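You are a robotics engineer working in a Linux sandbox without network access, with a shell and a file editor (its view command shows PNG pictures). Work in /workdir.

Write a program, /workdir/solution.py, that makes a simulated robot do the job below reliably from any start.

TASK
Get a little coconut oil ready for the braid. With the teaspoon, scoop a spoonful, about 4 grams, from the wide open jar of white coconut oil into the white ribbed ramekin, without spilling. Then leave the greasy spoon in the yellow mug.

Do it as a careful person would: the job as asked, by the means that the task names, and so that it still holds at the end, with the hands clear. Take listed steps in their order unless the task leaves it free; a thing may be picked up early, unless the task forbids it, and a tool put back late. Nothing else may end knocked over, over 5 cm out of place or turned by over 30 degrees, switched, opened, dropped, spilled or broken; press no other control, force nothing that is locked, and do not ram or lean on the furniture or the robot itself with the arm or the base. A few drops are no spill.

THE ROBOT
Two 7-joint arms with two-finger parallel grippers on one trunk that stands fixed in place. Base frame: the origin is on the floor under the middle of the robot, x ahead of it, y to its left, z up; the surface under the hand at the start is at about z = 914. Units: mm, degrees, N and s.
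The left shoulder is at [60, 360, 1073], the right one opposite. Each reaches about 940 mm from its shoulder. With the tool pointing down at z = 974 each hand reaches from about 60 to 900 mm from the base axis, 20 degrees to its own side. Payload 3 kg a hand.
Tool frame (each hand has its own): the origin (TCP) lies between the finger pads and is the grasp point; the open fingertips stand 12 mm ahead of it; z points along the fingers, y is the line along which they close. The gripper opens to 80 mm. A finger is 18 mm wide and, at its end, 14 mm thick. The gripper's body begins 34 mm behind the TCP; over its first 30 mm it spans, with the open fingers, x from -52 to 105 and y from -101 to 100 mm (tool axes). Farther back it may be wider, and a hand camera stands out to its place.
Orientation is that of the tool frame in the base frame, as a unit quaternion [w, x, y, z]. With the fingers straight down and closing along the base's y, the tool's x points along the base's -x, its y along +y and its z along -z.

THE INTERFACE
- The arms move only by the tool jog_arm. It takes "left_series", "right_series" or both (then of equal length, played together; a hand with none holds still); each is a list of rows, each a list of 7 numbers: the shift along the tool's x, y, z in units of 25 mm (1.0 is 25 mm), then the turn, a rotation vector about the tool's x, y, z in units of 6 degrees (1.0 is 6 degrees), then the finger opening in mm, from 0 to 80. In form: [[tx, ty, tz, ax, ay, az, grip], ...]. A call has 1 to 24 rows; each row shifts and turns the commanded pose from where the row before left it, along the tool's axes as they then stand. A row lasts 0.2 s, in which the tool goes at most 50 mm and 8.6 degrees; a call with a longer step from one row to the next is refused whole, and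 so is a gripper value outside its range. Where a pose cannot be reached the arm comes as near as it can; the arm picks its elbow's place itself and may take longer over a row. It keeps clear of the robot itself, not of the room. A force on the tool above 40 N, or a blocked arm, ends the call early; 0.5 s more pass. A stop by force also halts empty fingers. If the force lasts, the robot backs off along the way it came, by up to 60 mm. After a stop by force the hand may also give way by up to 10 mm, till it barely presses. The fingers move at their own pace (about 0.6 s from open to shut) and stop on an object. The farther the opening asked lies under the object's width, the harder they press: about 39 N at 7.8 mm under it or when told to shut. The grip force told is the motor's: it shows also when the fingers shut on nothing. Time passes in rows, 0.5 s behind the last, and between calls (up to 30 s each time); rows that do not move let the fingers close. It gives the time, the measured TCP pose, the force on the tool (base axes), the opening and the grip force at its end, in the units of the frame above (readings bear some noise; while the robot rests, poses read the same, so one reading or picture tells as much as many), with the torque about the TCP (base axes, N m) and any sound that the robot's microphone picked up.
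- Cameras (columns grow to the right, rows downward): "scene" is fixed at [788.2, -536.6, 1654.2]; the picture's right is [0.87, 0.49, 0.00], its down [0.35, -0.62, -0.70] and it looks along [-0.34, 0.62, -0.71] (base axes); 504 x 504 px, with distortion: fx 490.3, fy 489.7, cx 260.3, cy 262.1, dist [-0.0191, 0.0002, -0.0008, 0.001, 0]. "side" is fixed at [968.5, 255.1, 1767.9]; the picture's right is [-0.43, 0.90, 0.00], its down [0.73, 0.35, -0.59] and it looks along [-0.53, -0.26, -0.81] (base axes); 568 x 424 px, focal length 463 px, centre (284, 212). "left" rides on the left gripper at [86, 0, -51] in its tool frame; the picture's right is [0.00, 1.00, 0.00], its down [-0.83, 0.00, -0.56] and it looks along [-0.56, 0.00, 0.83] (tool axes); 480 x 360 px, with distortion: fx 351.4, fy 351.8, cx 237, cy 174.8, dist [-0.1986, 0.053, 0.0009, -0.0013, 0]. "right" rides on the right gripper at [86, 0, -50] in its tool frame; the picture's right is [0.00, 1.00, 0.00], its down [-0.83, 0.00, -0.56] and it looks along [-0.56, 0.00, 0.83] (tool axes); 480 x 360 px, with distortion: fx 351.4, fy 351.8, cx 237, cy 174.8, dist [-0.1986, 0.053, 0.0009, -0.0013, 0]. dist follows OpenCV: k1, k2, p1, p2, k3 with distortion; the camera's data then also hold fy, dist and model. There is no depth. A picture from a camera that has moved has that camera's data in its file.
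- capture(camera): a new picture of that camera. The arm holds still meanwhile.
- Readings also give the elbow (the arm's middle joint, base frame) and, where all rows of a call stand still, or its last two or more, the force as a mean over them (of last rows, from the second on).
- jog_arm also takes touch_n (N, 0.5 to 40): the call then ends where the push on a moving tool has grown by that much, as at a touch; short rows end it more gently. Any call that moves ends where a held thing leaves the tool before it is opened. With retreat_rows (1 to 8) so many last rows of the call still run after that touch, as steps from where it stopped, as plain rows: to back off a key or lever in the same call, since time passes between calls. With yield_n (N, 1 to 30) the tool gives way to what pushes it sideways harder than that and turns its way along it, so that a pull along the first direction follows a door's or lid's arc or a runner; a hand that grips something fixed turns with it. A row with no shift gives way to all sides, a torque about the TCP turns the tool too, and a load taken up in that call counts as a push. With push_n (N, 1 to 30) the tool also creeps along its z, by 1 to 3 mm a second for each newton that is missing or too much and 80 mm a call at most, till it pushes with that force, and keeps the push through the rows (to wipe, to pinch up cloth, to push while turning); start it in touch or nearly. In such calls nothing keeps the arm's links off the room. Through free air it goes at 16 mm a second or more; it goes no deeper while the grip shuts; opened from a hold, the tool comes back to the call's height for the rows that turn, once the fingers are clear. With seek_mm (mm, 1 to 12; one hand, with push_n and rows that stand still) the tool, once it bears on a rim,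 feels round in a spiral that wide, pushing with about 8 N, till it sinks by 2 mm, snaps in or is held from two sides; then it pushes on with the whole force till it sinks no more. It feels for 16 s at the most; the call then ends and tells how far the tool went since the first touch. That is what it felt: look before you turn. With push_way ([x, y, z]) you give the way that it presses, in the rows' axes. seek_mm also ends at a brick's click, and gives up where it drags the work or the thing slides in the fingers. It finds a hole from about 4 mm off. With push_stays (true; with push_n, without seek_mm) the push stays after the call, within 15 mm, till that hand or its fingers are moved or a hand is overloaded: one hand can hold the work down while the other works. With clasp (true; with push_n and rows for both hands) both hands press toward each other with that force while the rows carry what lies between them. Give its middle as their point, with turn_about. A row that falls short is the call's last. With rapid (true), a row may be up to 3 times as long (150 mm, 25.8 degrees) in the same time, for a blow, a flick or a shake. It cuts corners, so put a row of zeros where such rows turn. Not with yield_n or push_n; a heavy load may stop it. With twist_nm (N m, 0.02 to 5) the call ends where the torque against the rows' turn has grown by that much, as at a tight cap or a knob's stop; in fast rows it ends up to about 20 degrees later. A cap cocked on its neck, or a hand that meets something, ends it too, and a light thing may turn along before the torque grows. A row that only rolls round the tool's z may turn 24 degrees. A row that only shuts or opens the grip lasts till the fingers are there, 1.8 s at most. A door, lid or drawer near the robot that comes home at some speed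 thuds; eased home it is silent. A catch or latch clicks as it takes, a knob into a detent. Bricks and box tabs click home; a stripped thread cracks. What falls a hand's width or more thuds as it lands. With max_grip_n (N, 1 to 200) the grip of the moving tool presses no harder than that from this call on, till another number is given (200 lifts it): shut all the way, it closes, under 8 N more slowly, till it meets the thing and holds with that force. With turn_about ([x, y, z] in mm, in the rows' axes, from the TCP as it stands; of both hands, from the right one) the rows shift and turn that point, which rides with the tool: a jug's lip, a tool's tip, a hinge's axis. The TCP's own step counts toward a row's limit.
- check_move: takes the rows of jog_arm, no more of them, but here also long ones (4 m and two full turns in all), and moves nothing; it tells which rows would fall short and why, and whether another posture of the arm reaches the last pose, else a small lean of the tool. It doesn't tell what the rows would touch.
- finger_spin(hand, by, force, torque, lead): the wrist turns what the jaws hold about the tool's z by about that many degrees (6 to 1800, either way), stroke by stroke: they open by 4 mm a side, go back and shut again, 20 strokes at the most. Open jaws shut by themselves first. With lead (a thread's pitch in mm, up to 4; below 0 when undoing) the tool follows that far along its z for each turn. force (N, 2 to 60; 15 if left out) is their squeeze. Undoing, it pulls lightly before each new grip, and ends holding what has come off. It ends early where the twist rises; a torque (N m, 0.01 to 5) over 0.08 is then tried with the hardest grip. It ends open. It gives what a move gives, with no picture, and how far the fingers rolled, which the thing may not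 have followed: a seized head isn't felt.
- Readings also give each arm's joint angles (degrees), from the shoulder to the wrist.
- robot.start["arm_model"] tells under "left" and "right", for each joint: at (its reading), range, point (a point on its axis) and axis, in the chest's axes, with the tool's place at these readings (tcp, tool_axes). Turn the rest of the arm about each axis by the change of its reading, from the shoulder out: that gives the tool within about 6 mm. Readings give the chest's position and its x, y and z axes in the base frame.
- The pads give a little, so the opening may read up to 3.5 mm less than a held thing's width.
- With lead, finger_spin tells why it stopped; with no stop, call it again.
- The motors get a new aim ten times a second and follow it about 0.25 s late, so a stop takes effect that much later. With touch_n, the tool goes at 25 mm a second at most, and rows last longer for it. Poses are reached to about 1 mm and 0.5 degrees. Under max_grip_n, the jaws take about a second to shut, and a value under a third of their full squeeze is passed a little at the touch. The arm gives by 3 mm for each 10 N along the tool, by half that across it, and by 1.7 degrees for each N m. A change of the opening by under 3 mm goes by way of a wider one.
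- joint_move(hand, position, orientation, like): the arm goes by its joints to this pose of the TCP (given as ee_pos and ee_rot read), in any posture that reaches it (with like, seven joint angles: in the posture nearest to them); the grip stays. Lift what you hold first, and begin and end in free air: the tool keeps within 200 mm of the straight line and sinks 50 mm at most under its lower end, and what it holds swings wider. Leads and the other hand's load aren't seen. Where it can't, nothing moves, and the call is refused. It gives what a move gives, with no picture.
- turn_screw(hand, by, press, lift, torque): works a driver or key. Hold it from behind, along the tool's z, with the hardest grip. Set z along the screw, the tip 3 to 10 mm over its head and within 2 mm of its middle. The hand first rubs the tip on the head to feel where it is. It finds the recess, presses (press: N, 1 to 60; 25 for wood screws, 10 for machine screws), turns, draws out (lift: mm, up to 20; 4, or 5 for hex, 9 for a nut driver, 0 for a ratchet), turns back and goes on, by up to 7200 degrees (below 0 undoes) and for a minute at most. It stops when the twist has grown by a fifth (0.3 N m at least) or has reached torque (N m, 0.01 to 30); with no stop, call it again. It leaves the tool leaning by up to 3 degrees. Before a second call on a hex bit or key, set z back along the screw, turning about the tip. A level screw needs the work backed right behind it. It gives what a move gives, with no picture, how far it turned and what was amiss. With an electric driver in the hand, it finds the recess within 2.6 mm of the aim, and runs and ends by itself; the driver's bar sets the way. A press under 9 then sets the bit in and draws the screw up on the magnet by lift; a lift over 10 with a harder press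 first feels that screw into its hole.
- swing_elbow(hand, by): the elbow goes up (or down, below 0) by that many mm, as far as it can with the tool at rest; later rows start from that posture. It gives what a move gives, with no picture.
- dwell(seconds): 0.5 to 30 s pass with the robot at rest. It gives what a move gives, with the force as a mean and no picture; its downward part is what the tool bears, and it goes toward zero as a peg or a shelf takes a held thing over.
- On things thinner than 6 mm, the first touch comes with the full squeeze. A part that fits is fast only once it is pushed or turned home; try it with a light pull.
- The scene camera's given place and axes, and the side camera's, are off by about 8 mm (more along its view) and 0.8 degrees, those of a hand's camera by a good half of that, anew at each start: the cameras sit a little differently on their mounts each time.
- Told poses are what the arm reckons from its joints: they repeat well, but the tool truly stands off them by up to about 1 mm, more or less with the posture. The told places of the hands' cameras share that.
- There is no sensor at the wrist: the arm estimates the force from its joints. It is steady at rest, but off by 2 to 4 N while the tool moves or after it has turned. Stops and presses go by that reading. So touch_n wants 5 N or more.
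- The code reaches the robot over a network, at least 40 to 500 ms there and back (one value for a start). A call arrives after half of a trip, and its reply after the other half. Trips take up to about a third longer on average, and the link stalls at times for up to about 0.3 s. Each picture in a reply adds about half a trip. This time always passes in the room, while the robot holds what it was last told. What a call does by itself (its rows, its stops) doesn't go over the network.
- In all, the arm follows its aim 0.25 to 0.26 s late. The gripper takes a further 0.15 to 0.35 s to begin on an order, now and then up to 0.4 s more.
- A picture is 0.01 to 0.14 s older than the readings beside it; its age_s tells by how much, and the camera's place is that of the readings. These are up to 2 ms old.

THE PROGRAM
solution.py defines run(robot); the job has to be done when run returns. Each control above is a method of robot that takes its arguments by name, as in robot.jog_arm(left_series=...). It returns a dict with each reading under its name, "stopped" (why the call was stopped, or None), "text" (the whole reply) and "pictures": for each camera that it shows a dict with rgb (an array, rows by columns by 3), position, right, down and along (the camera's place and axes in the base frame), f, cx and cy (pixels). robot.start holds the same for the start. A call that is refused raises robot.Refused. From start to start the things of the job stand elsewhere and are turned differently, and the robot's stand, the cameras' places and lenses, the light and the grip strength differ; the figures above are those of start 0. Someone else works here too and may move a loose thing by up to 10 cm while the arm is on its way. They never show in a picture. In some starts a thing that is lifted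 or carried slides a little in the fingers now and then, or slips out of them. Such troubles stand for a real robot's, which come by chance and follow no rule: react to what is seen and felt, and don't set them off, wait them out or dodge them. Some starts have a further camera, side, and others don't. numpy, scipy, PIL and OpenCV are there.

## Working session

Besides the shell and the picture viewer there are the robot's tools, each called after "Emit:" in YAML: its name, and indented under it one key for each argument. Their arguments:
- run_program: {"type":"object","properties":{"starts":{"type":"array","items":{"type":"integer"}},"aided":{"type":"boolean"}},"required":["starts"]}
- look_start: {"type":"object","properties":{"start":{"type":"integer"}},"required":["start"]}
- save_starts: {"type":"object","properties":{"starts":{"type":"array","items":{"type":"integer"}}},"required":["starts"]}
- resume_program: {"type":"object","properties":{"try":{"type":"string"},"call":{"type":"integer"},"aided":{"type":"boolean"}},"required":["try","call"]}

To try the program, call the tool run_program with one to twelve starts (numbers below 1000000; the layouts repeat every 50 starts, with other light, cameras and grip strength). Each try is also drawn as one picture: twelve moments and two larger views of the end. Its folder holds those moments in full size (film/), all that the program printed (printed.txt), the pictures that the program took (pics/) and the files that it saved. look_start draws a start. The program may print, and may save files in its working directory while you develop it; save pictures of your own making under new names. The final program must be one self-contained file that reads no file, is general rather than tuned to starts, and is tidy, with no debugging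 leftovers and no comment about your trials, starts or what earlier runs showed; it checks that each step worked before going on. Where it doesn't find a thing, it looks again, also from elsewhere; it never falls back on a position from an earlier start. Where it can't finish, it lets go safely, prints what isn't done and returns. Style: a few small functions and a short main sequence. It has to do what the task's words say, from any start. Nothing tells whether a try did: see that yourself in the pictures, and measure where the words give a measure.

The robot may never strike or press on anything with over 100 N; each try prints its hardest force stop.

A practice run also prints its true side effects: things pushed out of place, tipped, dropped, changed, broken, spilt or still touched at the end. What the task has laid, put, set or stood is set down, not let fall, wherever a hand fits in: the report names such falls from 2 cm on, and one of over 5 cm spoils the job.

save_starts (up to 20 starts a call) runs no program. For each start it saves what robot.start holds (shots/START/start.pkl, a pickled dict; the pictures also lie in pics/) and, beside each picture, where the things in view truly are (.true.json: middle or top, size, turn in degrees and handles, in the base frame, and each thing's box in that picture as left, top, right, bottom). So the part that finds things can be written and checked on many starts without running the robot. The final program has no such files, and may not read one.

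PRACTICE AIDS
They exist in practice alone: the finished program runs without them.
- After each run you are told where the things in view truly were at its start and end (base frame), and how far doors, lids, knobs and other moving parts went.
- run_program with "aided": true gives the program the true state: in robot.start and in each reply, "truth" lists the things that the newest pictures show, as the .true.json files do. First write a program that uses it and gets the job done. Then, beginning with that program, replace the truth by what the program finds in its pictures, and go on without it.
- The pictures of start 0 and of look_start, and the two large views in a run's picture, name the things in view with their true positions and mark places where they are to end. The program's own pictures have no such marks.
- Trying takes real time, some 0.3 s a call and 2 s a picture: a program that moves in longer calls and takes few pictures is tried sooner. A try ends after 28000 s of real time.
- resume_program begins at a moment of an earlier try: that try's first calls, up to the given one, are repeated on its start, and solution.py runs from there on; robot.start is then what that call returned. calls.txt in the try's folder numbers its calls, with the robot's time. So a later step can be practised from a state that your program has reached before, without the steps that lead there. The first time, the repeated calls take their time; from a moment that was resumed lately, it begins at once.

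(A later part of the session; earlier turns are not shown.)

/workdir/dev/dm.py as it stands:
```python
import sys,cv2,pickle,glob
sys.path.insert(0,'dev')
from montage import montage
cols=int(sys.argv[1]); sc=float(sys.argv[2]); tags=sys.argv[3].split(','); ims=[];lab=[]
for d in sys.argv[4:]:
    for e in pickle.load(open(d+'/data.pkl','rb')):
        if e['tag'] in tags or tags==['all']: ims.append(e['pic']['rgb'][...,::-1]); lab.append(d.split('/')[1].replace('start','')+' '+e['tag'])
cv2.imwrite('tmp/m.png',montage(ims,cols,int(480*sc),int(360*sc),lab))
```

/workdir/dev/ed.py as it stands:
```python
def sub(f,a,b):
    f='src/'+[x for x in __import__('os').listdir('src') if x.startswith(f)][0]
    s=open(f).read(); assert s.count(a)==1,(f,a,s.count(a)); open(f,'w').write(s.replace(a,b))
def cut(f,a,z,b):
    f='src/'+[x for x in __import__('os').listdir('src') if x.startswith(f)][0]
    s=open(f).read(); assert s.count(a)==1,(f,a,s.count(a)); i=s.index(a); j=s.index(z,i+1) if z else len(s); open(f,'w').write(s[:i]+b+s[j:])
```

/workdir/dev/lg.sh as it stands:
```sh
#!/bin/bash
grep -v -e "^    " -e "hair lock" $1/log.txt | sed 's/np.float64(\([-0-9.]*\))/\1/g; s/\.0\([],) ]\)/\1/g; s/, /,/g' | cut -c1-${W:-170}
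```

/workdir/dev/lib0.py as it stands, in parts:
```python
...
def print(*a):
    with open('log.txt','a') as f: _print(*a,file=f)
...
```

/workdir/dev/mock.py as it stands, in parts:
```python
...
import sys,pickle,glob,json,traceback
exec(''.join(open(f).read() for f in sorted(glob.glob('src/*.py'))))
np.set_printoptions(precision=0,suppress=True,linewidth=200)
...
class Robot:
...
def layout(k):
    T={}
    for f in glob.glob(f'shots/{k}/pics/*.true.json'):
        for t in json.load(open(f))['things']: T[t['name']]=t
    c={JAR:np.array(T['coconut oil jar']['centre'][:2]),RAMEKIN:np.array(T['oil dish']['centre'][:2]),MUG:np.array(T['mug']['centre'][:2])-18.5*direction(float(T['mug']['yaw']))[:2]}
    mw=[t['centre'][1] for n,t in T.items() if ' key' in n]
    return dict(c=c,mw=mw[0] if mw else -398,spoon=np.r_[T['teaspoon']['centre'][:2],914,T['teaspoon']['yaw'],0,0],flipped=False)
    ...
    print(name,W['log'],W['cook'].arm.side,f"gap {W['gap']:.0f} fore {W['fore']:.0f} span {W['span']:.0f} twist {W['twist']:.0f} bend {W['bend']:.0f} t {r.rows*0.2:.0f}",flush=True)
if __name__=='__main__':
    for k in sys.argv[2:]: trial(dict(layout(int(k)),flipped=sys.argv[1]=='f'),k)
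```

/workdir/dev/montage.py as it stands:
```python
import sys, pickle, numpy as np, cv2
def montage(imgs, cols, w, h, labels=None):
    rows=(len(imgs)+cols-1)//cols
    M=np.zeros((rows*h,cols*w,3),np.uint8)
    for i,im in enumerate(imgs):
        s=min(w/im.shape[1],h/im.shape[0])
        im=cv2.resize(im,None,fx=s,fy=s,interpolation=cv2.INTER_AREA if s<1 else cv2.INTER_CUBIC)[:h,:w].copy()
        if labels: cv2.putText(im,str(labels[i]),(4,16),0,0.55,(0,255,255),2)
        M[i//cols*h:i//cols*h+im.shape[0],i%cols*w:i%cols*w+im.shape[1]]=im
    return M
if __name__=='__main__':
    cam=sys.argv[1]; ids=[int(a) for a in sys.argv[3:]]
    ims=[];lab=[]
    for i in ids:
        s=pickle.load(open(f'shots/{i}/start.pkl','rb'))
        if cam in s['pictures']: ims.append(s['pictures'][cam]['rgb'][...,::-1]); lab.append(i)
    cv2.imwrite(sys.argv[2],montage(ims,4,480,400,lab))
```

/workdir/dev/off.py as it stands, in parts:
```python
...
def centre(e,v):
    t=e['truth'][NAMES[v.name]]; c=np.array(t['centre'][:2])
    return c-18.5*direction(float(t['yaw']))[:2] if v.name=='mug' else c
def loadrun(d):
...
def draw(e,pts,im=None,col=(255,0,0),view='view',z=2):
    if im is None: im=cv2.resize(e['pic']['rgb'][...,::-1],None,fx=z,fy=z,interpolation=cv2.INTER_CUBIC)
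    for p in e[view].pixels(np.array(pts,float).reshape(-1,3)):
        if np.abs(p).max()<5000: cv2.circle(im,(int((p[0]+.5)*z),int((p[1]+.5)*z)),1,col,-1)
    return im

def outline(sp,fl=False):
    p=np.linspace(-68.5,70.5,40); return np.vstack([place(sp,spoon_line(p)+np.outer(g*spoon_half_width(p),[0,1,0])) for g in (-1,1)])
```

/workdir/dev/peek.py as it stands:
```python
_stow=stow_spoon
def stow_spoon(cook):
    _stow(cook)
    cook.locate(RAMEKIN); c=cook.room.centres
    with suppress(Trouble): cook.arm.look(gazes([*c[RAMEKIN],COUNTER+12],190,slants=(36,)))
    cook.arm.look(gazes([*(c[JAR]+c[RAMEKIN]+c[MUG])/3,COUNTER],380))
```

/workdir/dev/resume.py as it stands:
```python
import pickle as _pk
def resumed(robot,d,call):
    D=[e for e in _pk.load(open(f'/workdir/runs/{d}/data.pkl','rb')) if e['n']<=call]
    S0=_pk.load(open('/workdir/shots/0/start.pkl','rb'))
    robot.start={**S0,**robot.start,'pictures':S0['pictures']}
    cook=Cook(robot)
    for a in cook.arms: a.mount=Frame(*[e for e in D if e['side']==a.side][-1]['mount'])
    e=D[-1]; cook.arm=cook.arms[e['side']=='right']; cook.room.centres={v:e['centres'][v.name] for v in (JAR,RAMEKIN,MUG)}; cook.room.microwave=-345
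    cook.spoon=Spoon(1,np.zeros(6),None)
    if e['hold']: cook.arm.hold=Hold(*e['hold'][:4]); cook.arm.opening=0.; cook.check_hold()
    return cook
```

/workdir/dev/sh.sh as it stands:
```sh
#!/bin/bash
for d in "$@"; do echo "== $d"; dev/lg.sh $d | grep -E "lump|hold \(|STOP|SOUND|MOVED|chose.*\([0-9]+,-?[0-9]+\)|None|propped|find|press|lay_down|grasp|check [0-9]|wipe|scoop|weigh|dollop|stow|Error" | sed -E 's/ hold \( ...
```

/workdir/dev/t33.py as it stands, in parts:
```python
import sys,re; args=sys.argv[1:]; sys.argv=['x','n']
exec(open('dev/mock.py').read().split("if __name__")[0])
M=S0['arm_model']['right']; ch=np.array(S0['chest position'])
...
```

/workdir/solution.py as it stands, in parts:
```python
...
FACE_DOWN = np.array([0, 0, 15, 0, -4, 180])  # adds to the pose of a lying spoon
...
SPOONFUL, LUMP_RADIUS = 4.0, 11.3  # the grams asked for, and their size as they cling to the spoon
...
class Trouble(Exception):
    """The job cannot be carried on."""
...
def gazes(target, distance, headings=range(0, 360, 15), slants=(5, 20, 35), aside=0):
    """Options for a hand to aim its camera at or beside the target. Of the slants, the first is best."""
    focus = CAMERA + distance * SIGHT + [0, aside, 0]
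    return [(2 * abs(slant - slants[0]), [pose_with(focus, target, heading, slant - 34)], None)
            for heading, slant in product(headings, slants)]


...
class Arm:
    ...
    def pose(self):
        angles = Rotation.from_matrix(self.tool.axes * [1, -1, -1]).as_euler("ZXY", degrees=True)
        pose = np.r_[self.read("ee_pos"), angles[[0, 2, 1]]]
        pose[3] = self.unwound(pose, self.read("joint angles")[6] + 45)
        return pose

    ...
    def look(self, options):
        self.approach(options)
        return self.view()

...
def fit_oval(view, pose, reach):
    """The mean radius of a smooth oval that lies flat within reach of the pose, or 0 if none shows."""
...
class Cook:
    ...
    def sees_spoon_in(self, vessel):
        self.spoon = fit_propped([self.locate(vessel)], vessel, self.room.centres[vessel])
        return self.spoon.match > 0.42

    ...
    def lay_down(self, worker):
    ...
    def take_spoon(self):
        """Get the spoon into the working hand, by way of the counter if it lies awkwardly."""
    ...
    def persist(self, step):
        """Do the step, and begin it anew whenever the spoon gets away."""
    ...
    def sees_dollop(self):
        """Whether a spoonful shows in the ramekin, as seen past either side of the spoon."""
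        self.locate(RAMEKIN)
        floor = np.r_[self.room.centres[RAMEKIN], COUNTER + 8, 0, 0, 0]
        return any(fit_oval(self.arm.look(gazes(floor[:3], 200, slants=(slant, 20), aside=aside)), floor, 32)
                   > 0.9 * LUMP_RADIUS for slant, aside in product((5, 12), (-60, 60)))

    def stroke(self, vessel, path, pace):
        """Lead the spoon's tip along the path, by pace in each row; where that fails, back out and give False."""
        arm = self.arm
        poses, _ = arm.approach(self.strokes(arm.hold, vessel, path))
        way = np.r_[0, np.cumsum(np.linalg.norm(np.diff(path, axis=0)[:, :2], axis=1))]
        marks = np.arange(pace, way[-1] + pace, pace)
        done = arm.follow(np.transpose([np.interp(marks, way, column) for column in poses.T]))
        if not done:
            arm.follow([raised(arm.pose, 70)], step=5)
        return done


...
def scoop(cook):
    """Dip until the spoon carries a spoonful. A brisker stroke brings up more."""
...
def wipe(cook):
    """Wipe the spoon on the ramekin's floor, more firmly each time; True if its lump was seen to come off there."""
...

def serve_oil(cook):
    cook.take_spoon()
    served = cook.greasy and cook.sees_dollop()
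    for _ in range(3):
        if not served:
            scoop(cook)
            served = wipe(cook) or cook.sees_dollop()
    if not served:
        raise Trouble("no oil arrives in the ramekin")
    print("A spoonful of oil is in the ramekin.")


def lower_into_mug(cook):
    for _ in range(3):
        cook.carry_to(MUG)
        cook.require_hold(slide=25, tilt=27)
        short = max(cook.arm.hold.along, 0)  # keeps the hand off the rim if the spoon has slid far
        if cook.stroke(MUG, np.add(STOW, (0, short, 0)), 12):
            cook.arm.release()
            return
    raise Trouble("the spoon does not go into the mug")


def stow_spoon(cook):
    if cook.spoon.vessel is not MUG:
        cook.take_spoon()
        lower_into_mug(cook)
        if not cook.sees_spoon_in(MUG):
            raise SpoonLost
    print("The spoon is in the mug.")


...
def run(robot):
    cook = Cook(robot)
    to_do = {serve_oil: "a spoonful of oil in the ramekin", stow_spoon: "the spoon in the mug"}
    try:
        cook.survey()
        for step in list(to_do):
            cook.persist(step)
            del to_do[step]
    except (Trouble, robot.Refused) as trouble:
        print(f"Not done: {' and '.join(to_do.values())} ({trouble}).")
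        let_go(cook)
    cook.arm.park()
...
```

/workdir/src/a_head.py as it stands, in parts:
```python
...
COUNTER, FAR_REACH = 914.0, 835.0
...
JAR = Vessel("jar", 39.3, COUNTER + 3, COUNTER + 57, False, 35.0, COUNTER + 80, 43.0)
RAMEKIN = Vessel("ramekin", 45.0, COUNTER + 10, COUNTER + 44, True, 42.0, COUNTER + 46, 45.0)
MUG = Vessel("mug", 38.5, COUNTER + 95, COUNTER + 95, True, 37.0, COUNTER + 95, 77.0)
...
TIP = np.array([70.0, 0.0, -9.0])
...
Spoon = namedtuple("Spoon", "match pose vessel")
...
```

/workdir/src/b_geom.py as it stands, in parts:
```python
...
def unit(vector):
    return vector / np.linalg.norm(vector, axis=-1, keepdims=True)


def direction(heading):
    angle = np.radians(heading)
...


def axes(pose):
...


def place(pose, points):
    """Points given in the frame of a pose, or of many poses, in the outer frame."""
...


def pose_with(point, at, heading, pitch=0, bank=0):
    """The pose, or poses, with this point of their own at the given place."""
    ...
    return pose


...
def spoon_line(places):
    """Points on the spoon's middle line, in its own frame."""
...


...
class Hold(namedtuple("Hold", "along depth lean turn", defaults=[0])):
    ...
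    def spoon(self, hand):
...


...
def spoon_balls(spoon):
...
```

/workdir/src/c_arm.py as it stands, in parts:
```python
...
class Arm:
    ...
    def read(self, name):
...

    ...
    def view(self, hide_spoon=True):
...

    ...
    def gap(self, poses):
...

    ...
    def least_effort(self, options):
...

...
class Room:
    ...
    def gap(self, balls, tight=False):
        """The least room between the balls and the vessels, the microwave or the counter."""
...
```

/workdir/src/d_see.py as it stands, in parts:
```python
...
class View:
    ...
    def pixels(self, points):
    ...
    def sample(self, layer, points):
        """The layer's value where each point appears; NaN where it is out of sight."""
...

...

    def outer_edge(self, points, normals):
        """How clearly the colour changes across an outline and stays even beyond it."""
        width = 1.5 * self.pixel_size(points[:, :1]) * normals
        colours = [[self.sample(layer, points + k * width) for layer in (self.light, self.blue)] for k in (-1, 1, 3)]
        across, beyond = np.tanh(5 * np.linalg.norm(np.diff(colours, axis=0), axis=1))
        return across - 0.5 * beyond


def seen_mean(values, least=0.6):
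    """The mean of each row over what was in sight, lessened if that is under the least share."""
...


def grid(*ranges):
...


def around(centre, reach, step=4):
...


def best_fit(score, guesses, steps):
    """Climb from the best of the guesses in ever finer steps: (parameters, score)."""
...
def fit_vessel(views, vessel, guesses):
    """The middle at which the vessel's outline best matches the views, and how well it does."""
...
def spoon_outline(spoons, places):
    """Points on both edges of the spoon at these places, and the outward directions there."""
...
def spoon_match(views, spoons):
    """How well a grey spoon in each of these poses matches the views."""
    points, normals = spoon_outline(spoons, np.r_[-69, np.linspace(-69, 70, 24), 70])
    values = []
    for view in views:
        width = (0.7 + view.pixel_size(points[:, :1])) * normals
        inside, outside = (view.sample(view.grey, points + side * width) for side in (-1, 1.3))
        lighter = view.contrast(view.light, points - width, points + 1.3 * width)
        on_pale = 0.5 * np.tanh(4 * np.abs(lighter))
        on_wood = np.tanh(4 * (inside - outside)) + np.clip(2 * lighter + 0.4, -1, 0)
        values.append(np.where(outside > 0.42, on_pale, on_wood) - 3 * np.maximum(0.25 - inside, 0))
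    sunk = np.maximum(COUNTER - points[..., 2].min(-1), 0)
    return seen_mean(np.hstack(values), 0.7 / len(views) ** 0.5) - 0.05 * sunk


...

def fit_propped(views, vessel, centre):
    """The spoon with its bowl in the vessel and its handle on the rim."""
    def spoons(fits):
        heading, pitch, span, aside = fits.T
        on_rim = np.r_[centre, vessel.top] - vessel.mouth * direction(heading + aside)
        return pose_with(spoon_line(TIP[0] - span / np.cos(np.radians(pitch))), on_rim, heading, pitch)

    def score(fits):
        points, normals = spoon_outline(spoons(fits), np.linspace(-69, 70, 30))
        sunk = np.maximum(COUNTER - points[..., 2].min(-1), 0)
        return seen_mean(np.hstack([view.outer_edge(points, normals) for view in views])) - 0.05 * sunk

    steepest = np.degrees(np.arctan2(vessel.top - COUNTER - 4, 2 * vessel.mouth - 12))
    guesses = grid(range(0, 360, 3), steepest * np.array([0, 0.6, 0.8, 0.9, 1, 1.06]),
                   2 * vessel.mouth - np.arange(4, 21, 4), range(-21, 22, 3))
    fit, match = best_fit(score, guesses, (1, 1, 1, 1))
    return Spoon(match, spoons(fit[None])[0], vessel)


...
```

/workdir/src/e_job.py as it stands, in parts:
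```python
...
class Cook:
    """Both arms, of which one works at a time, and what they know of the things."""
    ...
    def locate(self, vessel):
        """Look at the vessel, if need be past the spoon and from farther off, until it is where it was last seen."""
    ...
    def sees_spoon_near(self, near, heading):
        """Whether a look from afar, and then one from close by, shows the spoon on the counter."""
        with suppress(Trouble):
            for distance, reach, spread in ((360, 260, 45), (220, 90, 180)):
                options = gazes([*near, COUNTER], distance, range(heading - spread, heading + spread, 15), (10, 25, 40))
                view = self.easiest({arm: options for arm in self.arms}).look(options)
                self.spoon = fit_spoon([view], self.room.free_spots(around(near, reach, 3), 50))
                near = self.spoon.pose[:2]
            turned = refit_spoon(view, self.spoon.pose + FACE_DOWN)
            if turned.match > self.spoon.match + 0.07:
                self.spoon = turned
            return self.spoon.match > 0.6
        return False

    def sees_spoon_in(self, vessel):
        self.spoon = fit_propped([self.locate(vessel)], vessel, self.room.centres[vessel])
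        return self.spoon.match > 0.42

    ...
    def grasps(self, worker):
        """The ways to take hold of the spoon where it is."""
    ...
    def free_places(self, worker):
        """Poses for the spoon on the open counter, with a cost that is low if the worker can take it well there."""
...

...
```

View /workdir/tmp/m.png

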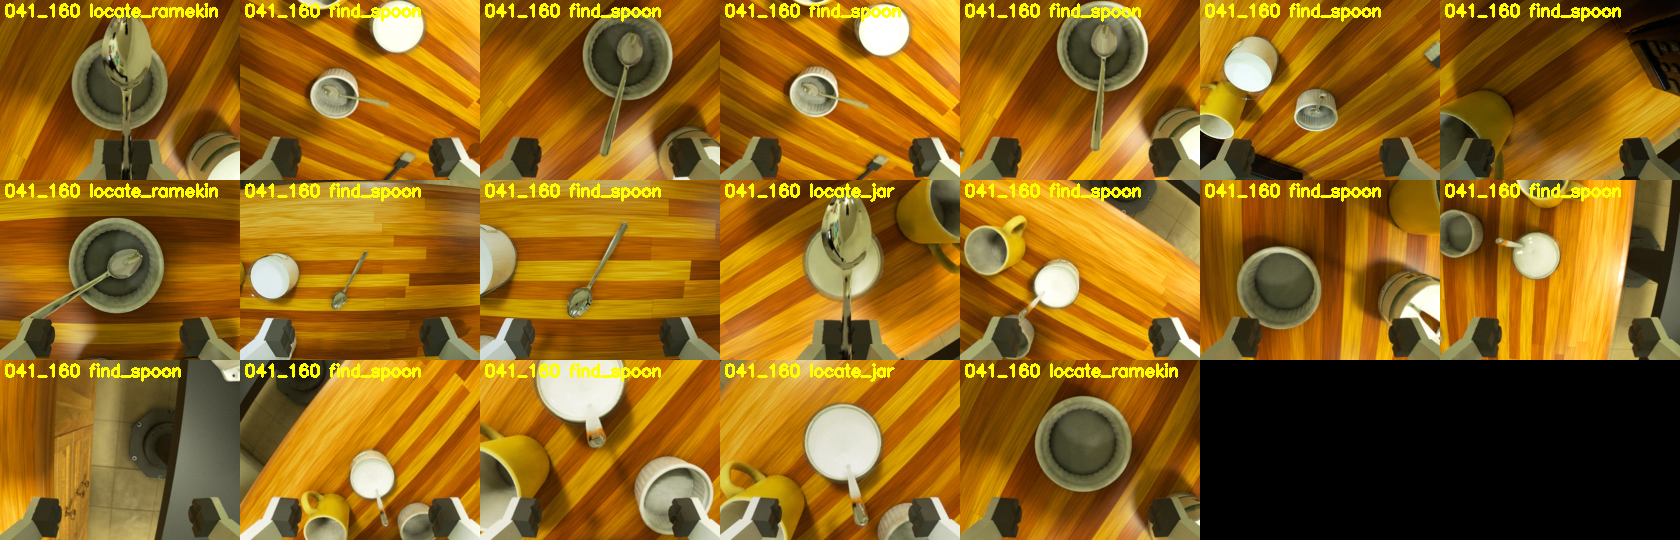

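```bash
cd /workdir && cat > dev/t40.py <<'E'
exec(open('dev/off.py').read())
W=float(sys.argv[1])
def fit_propped(view, vessel, centre):
    """The spoon with its bowl in the vessel and its handle on the rim."""
    def spoons(fits):
        heading, pitch, span, aside = fits.T
        on_rim = np.r_[centre, vessel.top] - vessel.mouth * direction(heading + aside)
        return pose_with(spoon_line(TIP[0] - span / np.cos(np.radians(pitch))), on_rim, heading, pitch)

    def score(fits):
        points, normals = spoon_outline(spoons(fits), np.linspace(-69, 70, 30))
        wooden = np.maximum(0.25 - view.sample(view.grey, points - 1.5 * normals), 0)
        values = view.outer_edge(points, normals) - W * wooden
        shown = vessel.hollow | (points[..., 2] > vessel.level)
        sunk = np.maximum(COUNTER - points[..., 2].min(-1), 0)
        return seen_mean(np.where(shown, values, np.nan)) - 0.05 * sunk

    steepest = np.degrees(np.arctan2(vessel.top - COUNTER - 4, 2 * vessel.mouth - 12))
    guesses = grid(range(0, 360, 3), steepest * np.array([0, 0.6, 0.8, 0.9, 1, 1.06, 1.13]),
                   2 * vessel.mouth - np.arange(4, 30, 5), range(-21, 22, 3))
    fit, match = best_fit(score, guesses, (1, 1, 1, 1))
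    return Spoon(match, spoons(fit[None])[0], vessel)
out={}
for d in sys.argv[2:]:
    for e in loadrun(d):
        t=e['truth'].get('teaspoon')
        if e['tag'].startswith('locate') and not e['hold']:
            v={'jar':JAR,'mug':MUG,'ramekin':RAMEKIN}[e['tag'][7:]]; c=fit_vessel([e['view']],v,around(centre(e,v),8))[0]
            t0=time.time(); s=fit_propped(e['view'],v,c); inside=np.linalg.norm(t['centre'][:2]-c)<50
            out.setdefault((v.name,bool(inside)),[]).append(f"{s.match:.2f}"+(f"/{np.linalg.norm(place(s.pose,[0,0,-7])-t['centre']):.0f}" if inside else ''))
            if v is JAR: print(s,place(s.pose,[0,0,-7]),t,time.time()-t0)
for k,v in out.items(): print(W,k,*v)
E
(python dev/t40.py 0 runs/041* runs/038* runs/037* > tmp/a.txt 2>&1 & python dev/t40.py 4 runs/041* runs/038* runs/037* > tmp/b.txt 2>&1; wait; cat tmp/a.txt tmp/b.txt | cut -c1-300)
```

```text
Spoon(match=np.float64(0.4231645947410947), pose=array([583.4, -17.7, 988.6, 270. ,  40.1,   0. ]), vessel=Vessel(name='jar', ring=39.3, foot=917.0, level=971.0, hollow=False, mouth=35.0, top=994.0, bulk=43.0)) [583.4 -22.3 993.9] {'name': 'teaspoon', 'centre': [603.0, -81.0, 983.0], 'size': [140.0,
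0.0 ('ramekin', True) 0.66/3
0.0 ('jar', True) 0.42/63
0.0 ('mug', False) 0.40
0.0 ('ramekin', False) 0.37 0.49 0.38 0.42 0.41 0.37 0.38 0.46 0.44 0.38 0.47 0.37
0.0 ('mug', True) 0.58/2 0.51/6 0.52/11 0.64/3 0.63/3 0.59/4 0.64/5 0.60/2 0.53/3 0.64/3 0.63/2
Spoon(match=np.float64(0.33600589964124894), pose=array([598.2, -75.8, 969.3, 145.2,  48.3,   0. ]), vessel=Vessel(name='jar', ring=39.3, foot=917.0, level=971.0, hollow=False, mouth=35.0, top=994.0, bulk=43.0)) [593.9 -72.8 973.9] {'name': 'teaspoon', 'centre': [603.0, -81.0, 983.0], 'size': [140.0
4.0 ('ramekin', True) 0.66/3
4.0 ('jar', True) 0.34/15
4.0 ('mug', False) 0.35
4.0 ('ramekin', False) 0.25 0.28 0.28 0.12 0.20 0.27 0.27 0.19 0.30 0.32 0.26 0.22
4.0 ('mug', True) 0.58/2 0.49/4 0.53/3 0.61/1 0.63/3 0.59/2 0.65/4 0.58/6 0.53/3 0.63/3 0.63/2
```

```bash
cd /workdir && python - <<'E'
exec(open('dev/ed.py').read())
cut('d','''    def score(fits):
        points, normals = spoon_outline(spoons(fits), np.linspace(-69, 70, 30))''','''    fit, match = best_fit(score, guesses, (1, 1, 1, 1))''','''    def score(fits):
        points, normals = spoon_outline(spoons(fits), np.linspace(-69, 70, 30))
        shown = np.where(vessel.hollow | (points[..., 2] > vessel.level), 1, np.nan)
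        values = [shown * (view.outer_edge(points, normals) - view.woodiness(points - 1.5 * normals)) for view in views]
        return seen_mean(np.hstack(values), 0.5) - 0.05 * np.maximum(COUNTER - points[..., 2].min(-1), 0)

    steepest = np.degrees(np.arctan2(vessel.top - COUNTER - 4, 2 * vessel.mouth - 12))
    guesses = grid(range(0, 360, 3), steepest * np.array([0, 0.6, 0.8, 0.9, 1, 1.06, 1.15]),
                   2 * vessel.mouth - np.arange(4, 30, 5), range(-21, 22, 3))
''')
sub('d','''    def outer_edge(self''','''    def woodiness(self, points):
        return 3 * np.maximum(0.25 - self.sample(self.grey, points), 0)

    def outer_edge(self''')
sub('d','''on_wood) - 3 * np.maximum(0.25 - inside, 0))''','''on_wood) - view.woodiness(points - width))''')
E
cat > dev/t41.py <<'E'
exec(open('dev/off.py').read())
D=[e for e in loadrun('runs/041_start160') if 85<e['n']<107]
print([(e['n'],e['tag']) for e in D]); ims=[]
for S in ([6],[6,5],[6,4],[6,2],[6,0],[6,5,4,2,0]):
    s=fit_propped([D[i]['view'] for i in S],JAR,centre(D[6],JAR)); print(S,round(s.match,2),s.pose,place(s.pose,spoon_line(np.array([-58.,-45,-30]))).ravel())
    ims.append(draw(D[6],outline(s.pose),z=2)[200:720,300:700])
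cv2.imwrite('tmp/m.png',np.hstack(ims[:4]))
E
python dev/t41.py
```

```text
[(88, 'find_spoon'), (91, 'find_spoon'), (94, 'find_spoon'), (97, 'find_spoon'), (100, 'find_spoon'), (103, 'find_spoon'), (106, 'locate_jar')]
[6] 0.39 [606.4 -82.1 970.3 147.6  60.3   0. ] [ 629.   -96.4 1021.7  622.8  -92.5 1011.   614.9  -87.5  999. ]
[6, 5] 0.22 [606.6 -81.7 970.3 146.5  60.2   0. ] [ 629.1  -96.5 1021.8  622.9  -92.5 1011.   615.1  -87.3  999.1]
[6, 4] 0.42 [606.1 -81.6 970.1 147.2  59.7   0. ] [ 629.2  -96.4 1021.3  622.9  -92.4 1010.6  614.9  -87.3  998.8]
[6, 2] 0.36 [598.2 -79.7 966.  155.   53.8   0. ] [ 627.6  -93.4 1014.1  619.9  -89.8 1004.2  610.2  -85.3  993.4]
[6, 0] 0.39 [605.7 -82.6 970.2 149.9  59.9   0. ] [ 629.2  -96.3 1021.5  622.8  -92.6 1010.7  614.6  -87.8  998.9]
[6, 5, 4, 2, 0] 0.3 [606.3 -81.6 970.1 147.5  59.9   0. ] [ 629.2  -96.2 1021.4  623.   -92.2 1010.7  615.   -87.1  998.9]
```

View /workdir/tmp/m.png

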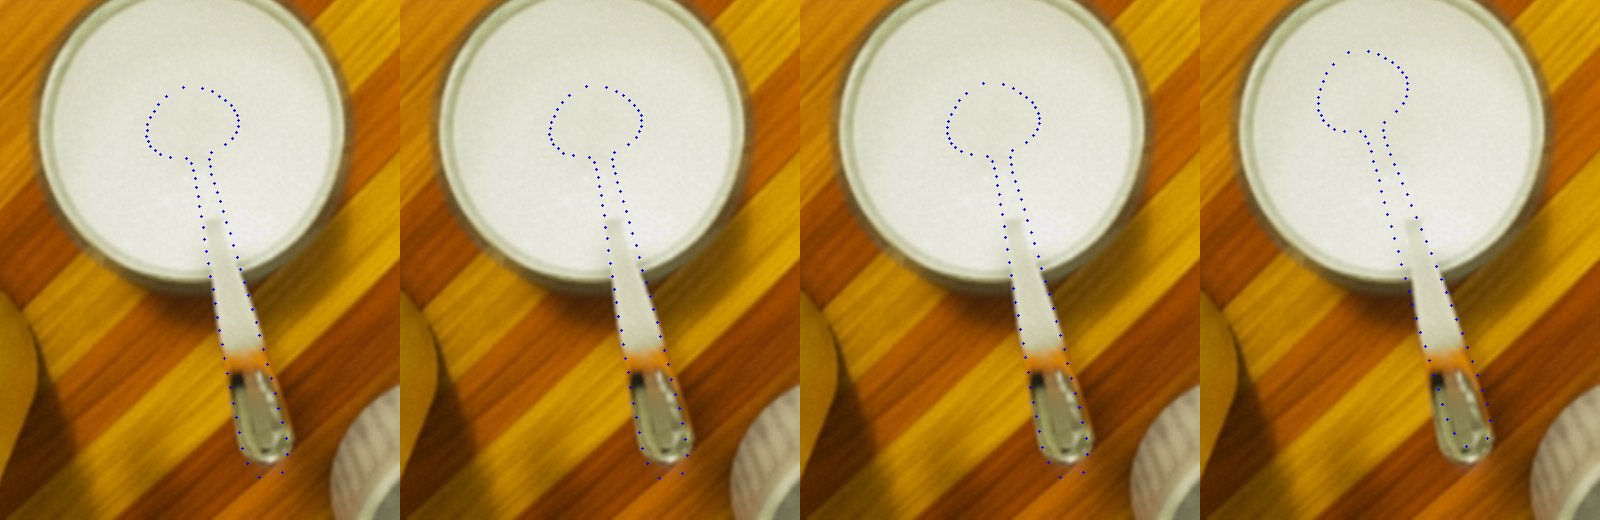

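```bash
cd /workdir && python - <<'E'
exec(open('dev/ed.py').read())
sub('d','def fit_propped(views, ','def fit_propped(view, ')
cut('d','''        shown = np.where(vessel.hollow |''','''
    steepest''','''        values = view.outer_edge(points, normals) - view.woodiness(points - 1.5 * normals)
        if not vessel.hollow:
            values[points[..., 2] < vessel.level] = np.nan
        return seen_mean(values, 0.5) - 0.05 * np.maximum(COUNTER - points[..., 2].min(-1), 0)
''')
sub('e','''fit_propped([self.locate(vessel)], vessel, self.room.centres[vessel])
        return self.spoon.match > 0.42''','''fit_propped(self.locate(vessel), vessel, self.room.centres[vessel])
        return self.spoon.match > (0.42 if vessel.hollow else 0.3)''')
E
cat > dev/t42.py <<'E'
exec(open('dev/off.py').read())
out={}
for d in sys.argv[1:]:
    for e in loadrun(d):
        t=e['truth'].get('teaspoon')
        if e['tag'][:4] in ('loca','find','stow') and not e['hold']:
            for v in (JAR,MUG):
                c=centre(e,v); p=np.r_[c,v.top]; px=e['view'].pixels(p)
                if np.linalg.norm(p-e['view'].origin)<330 and 70<px[0]<410 and 60<px[1]<260:
                    c=fit_vessel([e['view']],v,around(c,8))[0]
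                    s=fit_propped(e['view'],v,c); inside=np.linalg.norm(t['centre'][:2]-c)<50
                    out.setdefault((v.name,bool(inside),e['tag'][:4]),[]).append(f"{s.match:.2f}")
for k,v in out.items(): print(k,*v)
E
(python dev/t42.py runs/041* runs/038* runs/037* > tmp/a.txt 2>&1 & python dev/t42.py runs/034* runs/030* runs/029* > tmp/b.txt 2>&1; wait; cat tmp/a.txt tmp/b.txt | cut -c1-300); head -3 runs/041_start160/calls.txt; wc -l runs/041_start160/calls.txt; grep -E "^    (10[0-9]) " runs/041_start160/log.txt | cut -c1-50
```

```text
('jar', False, 'find') 0.16 0.15 0.16
('jar', True, 'find') 0.42 0.43 0.45
('jar', True, 'loca') 0.35
('mug', False, 'loca') 0.36
('mug', True, 'loca') 0.58 0.50 0.52 0.62 0.63 0.56 0.65 0.59 0.53 0.63 0.61
('mug', True, 'stow') 0.52 0.61 0.61 0.64 0.57 0.56 0.61
('jar', False, 'stow') 0.20 0.15 0.21 0.25
('mug', True, 'loca') 0.57 0.58 0.56 0.62 0.49 0.56 0.54 0.53 0.64 0.65 0.61 0.60
('mug', True, 'stow') 0.51 0.55 0.63 0.62 0.54 0.62
('jar', False, 'stow') 0.09 0.26
1 2.7 s jog_arm
2 2.8 s check_move
3 4.6 s jog_arm
216 runs/041_start160/calls.txt
    102 r 245.5 7 [656, -123, 1050] [131, -24] w 7
    105 r 247.8 2 [608, -93, 1067] [135, -29] w 79
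    108 r 253.4 5 [606, -210, 1083] [150, -29] w 7
```

```bash
cd /workdir && cat > dev/r3.py <<'E'
def run(robot):
    cook=resumed(robot,'041_start160',103); cook.room.microwave=-390
    try:
        cook.jolted=True; assert cook.sees_spoon_in(JAR)
        cook.persist(serve_oil); cook.persist(stow_spoon)
    except Trouble as t: print(t)
E
cat src/*.py dev/peek.py dev/resume.py dev/r3.py dev/dbg1.py > solution.py
```

```text
(no output)
```

Emit:
resume_program:
  try: "041_start160"
  call: 147
  aided: true

```text
start 160: the program ran to its end; ended at 473 s after 134 calls; force stops 0; side effects: none; picture: runs/042_start160/film.png
truly, at the start (base frame, mm): teaspoon middle [503.0, 282.0, 921.0], turned 169.0 degrees; coconut oil jar middle [581.0, -67.0, 954.0], turned -12.0 degrees; oil dish middle [745.0, -94.0, 937.0], turned 87.0 degrees; mug middle [561.0, -190.0, 961.0], turned 165.0 degrees; popcorn key middle [545.0, -398.0, 1092.0], slid to -0.0 (shut 0.0, open 2.0); potato key middle [524.0, -398.0, 1092.0], slid to -0.0 (shut 0.0, open 2.0); drink key middle [545.0, -398.0, 1078.0], slid to -0.0 (shut 0.0, open 2.0); plate key middle [524.0, -398.0, 1078.0], slid to -0.0 (shut 0.0, open 2.0); veg key middle [503.0, -398.0, 1078.0], slid to -0.0 (shut 0.0, open 2.0); reheat key middle [545.0, -398.0, 1064.0], slid to -0.0 (shut 0.0, open 2.0); soften key middle [524.0, -398.0, 1064.0], slid to -0.0 (shut 0.0, open 2.0); melt key middle [502.0, -398.0, 1064.0], slid to -0.0 (shut 0.0, open 2.0); ten second key middle [545.0, -398.0, 1050.0], slid to -0.0 (shut 0.0, open 2.0); thirty second key middle [524.0, -398.0, 1050.0], slid to -0.0 (shut 0.0, open 2.0); one minute key middle [502.0, -398.0, 1050.0], slid to -0.0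 (shut 0.0, open 2.0); one key middle [545.0, -398.0, 1030.0], slid to -0.0 (shut 0.0, open 2.0)
truly, at the end (base frame, mm): teaspoon middle [563.0, -192.0, 979.0], turned -10.0 degrees; coconut oil jar middle [581.0, -67.0, 954.0], turned -12.0 degrees; oil dish middle [745.0, -94.0, 937.0], turned 87.0 degrees; mug middle [561.0, -190.0, 961.0], turned 165.0 degrees; microwave door middle [750.0, -411.0, 1055.0], turned to -0.0 degrees (shut 0.0, open 100.0); stop key middle [544.0, -398.0, 985.0], slid to -0.0 (shut 0.0, open 2.0); door release button middle [523.0, -396.0, 956.0], slid to -0.0 (shut 0.0, open 5.0)
truly, parts that move: popcorn key slides from 0 (shut) to 2 (open) mm: -0 at the start, -0 to -0 on the way, -0 at the end; potato key slides from 0 (shut) to 2 (open) mm: -0 at the start, -0 to -0 on the way, -0 at the end; drink key slides from 0 (shut) to 2 (open) mm: -0 at the start, -0 to -0 on the way, -0 at the end; plate key slides from 0 (shut) to 2 (open) mm: -0 at the start, -0 to -0 on the way, -0 at the end; veg key slides from 0 (shut) to 2 (open) mm: -0 at the start, -0 to -0 on the way, -0 at the end; reheat key slides from 0 (shut) to 2 (open) mm: -0 at the start, -0 to -0 on the way, -0 at the end; soften key slides from 0 (shut) to 2 (open) mm: -0 at the start, -0 to -0 on the way, -0 at the end; melt key slides from 0 (shut) to 2 (open) mm: -0 at the start, -0 to -0 on the way, -0 at the end
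A spoonful of oil is in the ramekin.
The spoon is in the mug.
```

```bash
cd /workdir; dev/sh.sh runs/042_start160; python dev/dm.py 5 0.7 find_spoon,stow_spoon runs/042_start160
```

```text
== runs/042_start160
P0.37 |grasp right@3 |lay_down right@11 STOP 15 stopped in row 5 (right hand): the force on the tool |find_spoon@17 S0.84 S0.88 |grasp right@25 |press_level (-12,7.86,35,0)@30 STOP 33 stopped in row 3 (right hand): the force on the tool |scoop@38 h-14/40 (300,0)e0 h-13/40 L0(0.13) |wipe@48 h-13/38 L0(0.16) (290,0)e18 h-13/32 L0(0.13) |sees_dollop@62 L0(0.28) L0(0.2) L0(0.35) L0(0.29) |scoop@77 h-14/31 (330,0)e0 h-14/34 L0(0.23) |wipe@87 h-13/32 L0(0.22) (290,0)e34 h-14/26 L0(0.15) |sees_dollop@98 L0(0.23) L0(0.19) L0(0.32) L16(0.39) |stow_spoon@113 h-14/25 (350,0)e83 P0.55 
```

View /workdir/tmp/m.png

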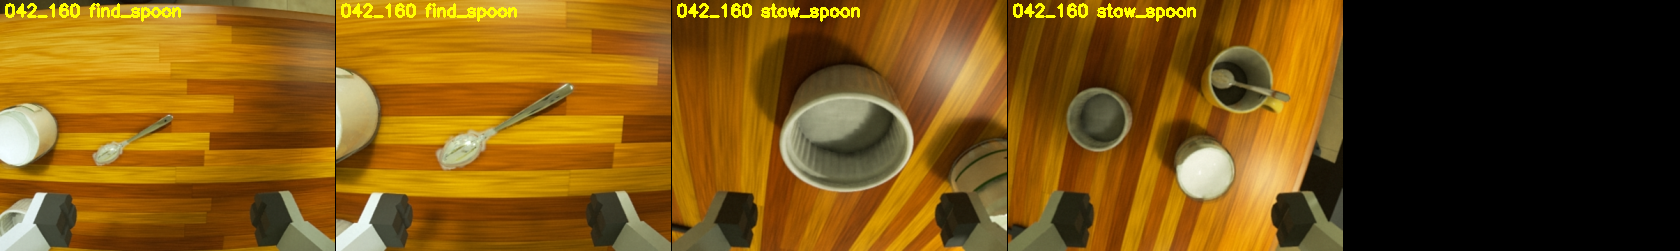

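```bash
cd /workdir && cat > /tmp/e.py <<'E'
exec(open('dev/ed.py').read())
cut('f','def serve_oil(','def lower_into_mug','''def serve_oil(cook):
    cook.take_spoon()
    if cook.greasy and cook.sees_dollop():
        return
    for _ in range(3):
        load = scoop(cook)
        if wipe(cook) or cook.sees_dollop():
            return
        if not load:  # under a coat of oil, the spoon's back may have passed for its face
            cook.spoon.pose[:] += FACE_DOWN
            cook.lay_down(cook.arm)
            cook.take_spoon()
    raise Trouble("no oil arrives in the ramekin")


''')
sub('f','''shows in the ramekin
                return
''','''shows in the ramekin
                return load
''')
sub('f','''    print("The spoon is in the mug.")
''','')
sub('f','''            del to_do[step]
''','''            print(f"Done: {to_do.pop(step)}.")
''')
cut('e','''        return any(fit_oval(self.arm.look''','    def stroke(','''        views = (self.arm.look(gazes(floor[:3], 200, slants=(slant, 20), aside=aside))
                 for slant, aside in product((5, 12), (-60, 60)))
        return any(0.9 < fit_oval(view, floor, 32) / LUMP_RADIUS < 1.3 for view in views)

''')
E
python /tmp/e.py; cat src/*.py dev/peek.py dev/resume.py dev/r3.py dev/dbg1.py > solution.py
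```

```text
(no output)
```

Emit:
resume_program:
  try: "041_start160"
  call: 147
  aided: true

```text
start 160: the program ran to its end; ended at 548 s after 177 calls; force stops 0; side effects: none; picture: runs/043_start160/film.png
truly, at the start (base frame, mm): teaspoon middle [503.0, 282.0, 921.0], turned 169.0 degrees; coconut oil jar middle [581.0, -67.0, 954.0], turned -12.0 degrees; oil dish middle [745.0, -94.0, 937.0], turned 87.0 degrees; mug middle [561.0, -190.0, 961.0], turned 165.0 degrees; popcorn key middle [545.0, -398.0, 1092.0], slid to -0.0 (shut 0.0, open 2.0); potato key middle [524.0, -398.0, 1092.0], slid to -0.0 (shut 0.0, open 2.0); drink key middle [545.0, -398.0, 1078.0], slid to -0.0 (shut 0.0, open 2.0); plate key middle [524.0, -398.0, 1078.0], slid to -0.0 (shut 0.0, open 2.0); veg key middle [503.0, -398.0, 1078.0], slid to -0.0 (shut 0.0, open 2.0); reheat key middle [545.0, -398.0, 1064.0], slid to -0.0 (shut 0.0, open 2.0); soften key middle [524.0, -398.0, 1064.0], slid to -0.0 (shut 0.0, open 2.0); melt key middle [502.0, -398.0, 1064.0], slid to -0.0 (shut 0.0, open 2.0); ten second key middle [545.0, -398.0, 1050.0], slid to -0.0 (shut 0.0, open 2.0); thirty second key middle [524.0, -398.0, 1050.0], slid to -0.0 (shut 0.0, open 2.0); one minute key middle [502.0, -398.0, 1050.0], slid to -0.0 (shut 0.0, open 2.0); one key middle [545.0, -398.0, 1030.0], slid to -0.0 (shut 0.0, open 2.0)
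truly, at the end (base frame, mm): teaspoon middle [565.0, -196.0, 980.0], turned -1.0 degrees; coconut oil jar middle [581.0, -67.0, 954.0], turned -12.0 degrees; oil dish middle [745.0, -94.0, 937.0], turned 87.0 degrees; mug middle [561.0, -190.0, 961.0], turned 165.0 degrees; microwave door middle [750.0, -411.0, 1055.0], turned to -0.0 degrees (shut 0.0, open 100.0); stop key middle [544.0, -398.0, 985.0], slid to -0.0 (shut 0.0, open 2.0); door release button middle [523.0, -396.0, 956.0], slid to -0.0 (shut 0.0, open 5.0)
truly, parts that move: popcorn key slides from 0 (shut) to 2 (open) mm: -0 at the start, -0 to -0 on the way, -0 at the end; potato key slides from 0 (shut) to 2 (open) mm: -0 at the start, -0 to -0 on the way, -0 at the end; drink key slides from 0 (shut) to 2 (open) mm: -0 at the start, -0 to -0 on the way, -0 at the end; plate key slides from 0 (shut) to 2 (open) mm: -0 at the start, -0 to -0 on the way, -0 at the end; veg key slides from 0 (shut) to 2 (open) mm: -0 at the start, -0 to -0 on the way, -0 at the end; reheat key slides from 0 (shut) to 2 (open) mm: -0 at the start, -0 to -0 on the way, -0 at the end; soften key slides from 0 (shut) to 2 (open) mm: -0 at the start, -0 to -0 on the way, -0 at the end; melt key slides from 0 (shut) to 2 (open) mm: -0 at the start, -0 to -0 on the way, -0 at the end
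```

```bash
cd /workdir; dev/sh.sh runs/043_start160; grep -c turn_over runs/043_start160/log.txt; python dev/dm.py 6 0.6 find_spoon,stow_spoon runs/043_start160
```

```text
== runs/043_start160
P0.38 |grasp right@3 |lay_down right@11 STOP 15 stopped in row 6 (right hand): the force on the tool |find_spoon@17 S0.84 S0.88 |grasp right@25 |press_level (-12,7.86,35,0)@30 STOP 33 stopped in row 3 (right hand): the force on the tool |scoop@38 h-14/40 (300,0)e0 h-13/40 L0(0.11) |wipe@48 h-13/39 L0(0.11) (290,0)e18 h-13/33 L0(0.12) |sees_dollop@62 L0(0.19) L0(0.22) L0(0.32) L0(0.33) |lay_down right@77 STOP 80 stopped in row 5 (right hand): the force on the tool |grasp right@82 |find_spoon@97 S0.93 S0.94 |grasp right@105 |press_level (-12,7.86,35,0)@110 STOP 114 stopped in row 3 (right hand): the force on the too |scoop@121 h-12/34 (150,0)e0 h-12/34 L9.87(0.69) h-11/32 (150,0)e0 h-11/33 L10.25(0.74) |wipe@141 h-11/31 L10.09(0.53) (290,0)e36 h-11/24 L0(0.17) |stow_spoon@156 h-11/23 (0,0)e68 P0.55 
1
```

View /workdir/tmp/m.png

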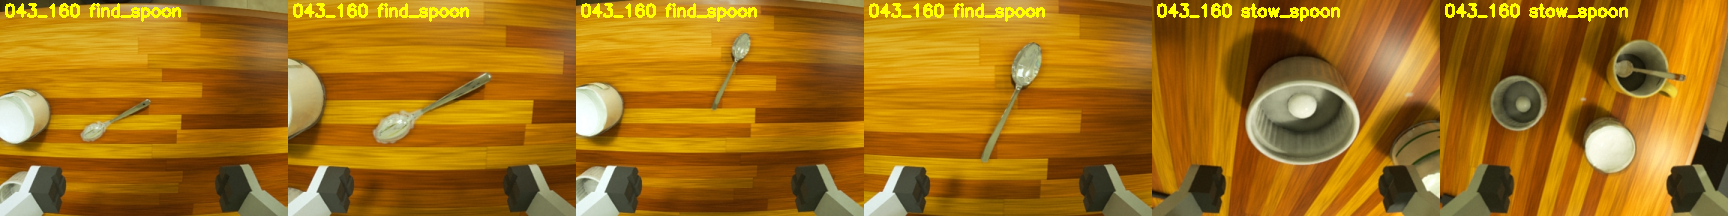

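```bash
cd /workdir && python - <<'E'
exec(open('dev/ed.py').read())
sub('e','''            return self.spoon.match > 0.6
''','''            return self.spoon.match > 0.6 and self.room.gap(spoon_balls(self.spoon.pose), tight=True) > -10
''')
E
cat > dev/t43.py <<'E'
import sys; mode=sys.argv[1]
s=open('dev/mock.py').read().replace("__name__=='__main__'","False")
if mode=='neck': s=s.replace("sorted(glob.glob('src/*.py'))))","sorted(glob.glob('src/*.py'))).replace('(-12, -30, -45, -58)','(8, -12, -30, -45, -58)'))",1)
exec(s)
rng=np.random.default_rng(0); res={'moved':[], 'slip':[]}
for k in range(20):
    L=layout(k); W=dict(L); c=Cook(Robot()); c.room.centres=dict(L['c']); c.room.microwave=L['mw']+6; c.arm=c.arms[1]; c.jolted=True
    laid=min(c.free_places(c.arm),key=lambda x:x[0]+0.1*np.linalg.norm(x[1][:2]-L['spoon'][:2])-0.1*np.linalg.norm(x[1][:2]-c.arm.pose[:2]))[1]
    for i in range(40):
        if i%2: kind='moved'; p=(L['spoon'] if i%4==1 else laid).copy(); p[:2]+=rng.uniform(40,100)*direction(rng.uniform(0,360))[:2]; p[3]+=rng.uniform(-25,25)
        else: kind='slip'; p=laid.copy(); goal=L['c'][JAR]-30*direction(p[3])[:2]; d=np.linalg.norm(goal-p[:2]); p[:2]+=min(rng.uniform(0,190),d)*unit(goal-p[:2])+rng.normal(0,12,2); p[3]+=rng.normal(0,25)
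        if c.room.gap(spoon_balls(p),tight=True)<-4: continue
        c.spoon=Spoon(1,p,None); e=min(a.least_effort(c.grasps(a.sign<0)) for a in c.arms)
        res[kind].append(np.isfinite(e))
        if not np.isfinite(e): print(k,kind,p[:4],{v.name:(np.r_[x,914]-p[:3])@axes(p)[:,:2] for v,x in L['c'].items() if np.linalg.norm(x-p[:2])<190})
print(mode,{k:(sum(v),len(v)) for k,v in res.items()})
E
(python dev/t43.py base > tmp/a.txt 2>&1 & python dev/t43.py neck > tmp/b.txt 2>&1; wait; tail -1 tmp/a.txt; tail -16 tmp/b.txt | sed 's/array//g' | cut -c1-150)
```

```text
base {'moved': (np.int64(394), 394), 'slip': (np.int64(237), 241)}
0 slip [478. -96. 914. 115.] {'jar': ([-11., -50.]), 'ramekin': ([-151.,  115.])}
6 slip [ 595. -169.  914.  197.] {'jar': ([  7., -65.]), 'ramekin': ([-142.,  -22.])}
8 slip [536. -16. 914. 117.] {'jar': ([-24., -50.]), 'ramekin': ([-155.,  108.])}
8 slip [542.  26. 914. 139.] {'jar': ([-27., -91.])}
neck {'moved': (np.int64(394), 394), 'slip': (np.int64(237), 241)}
```

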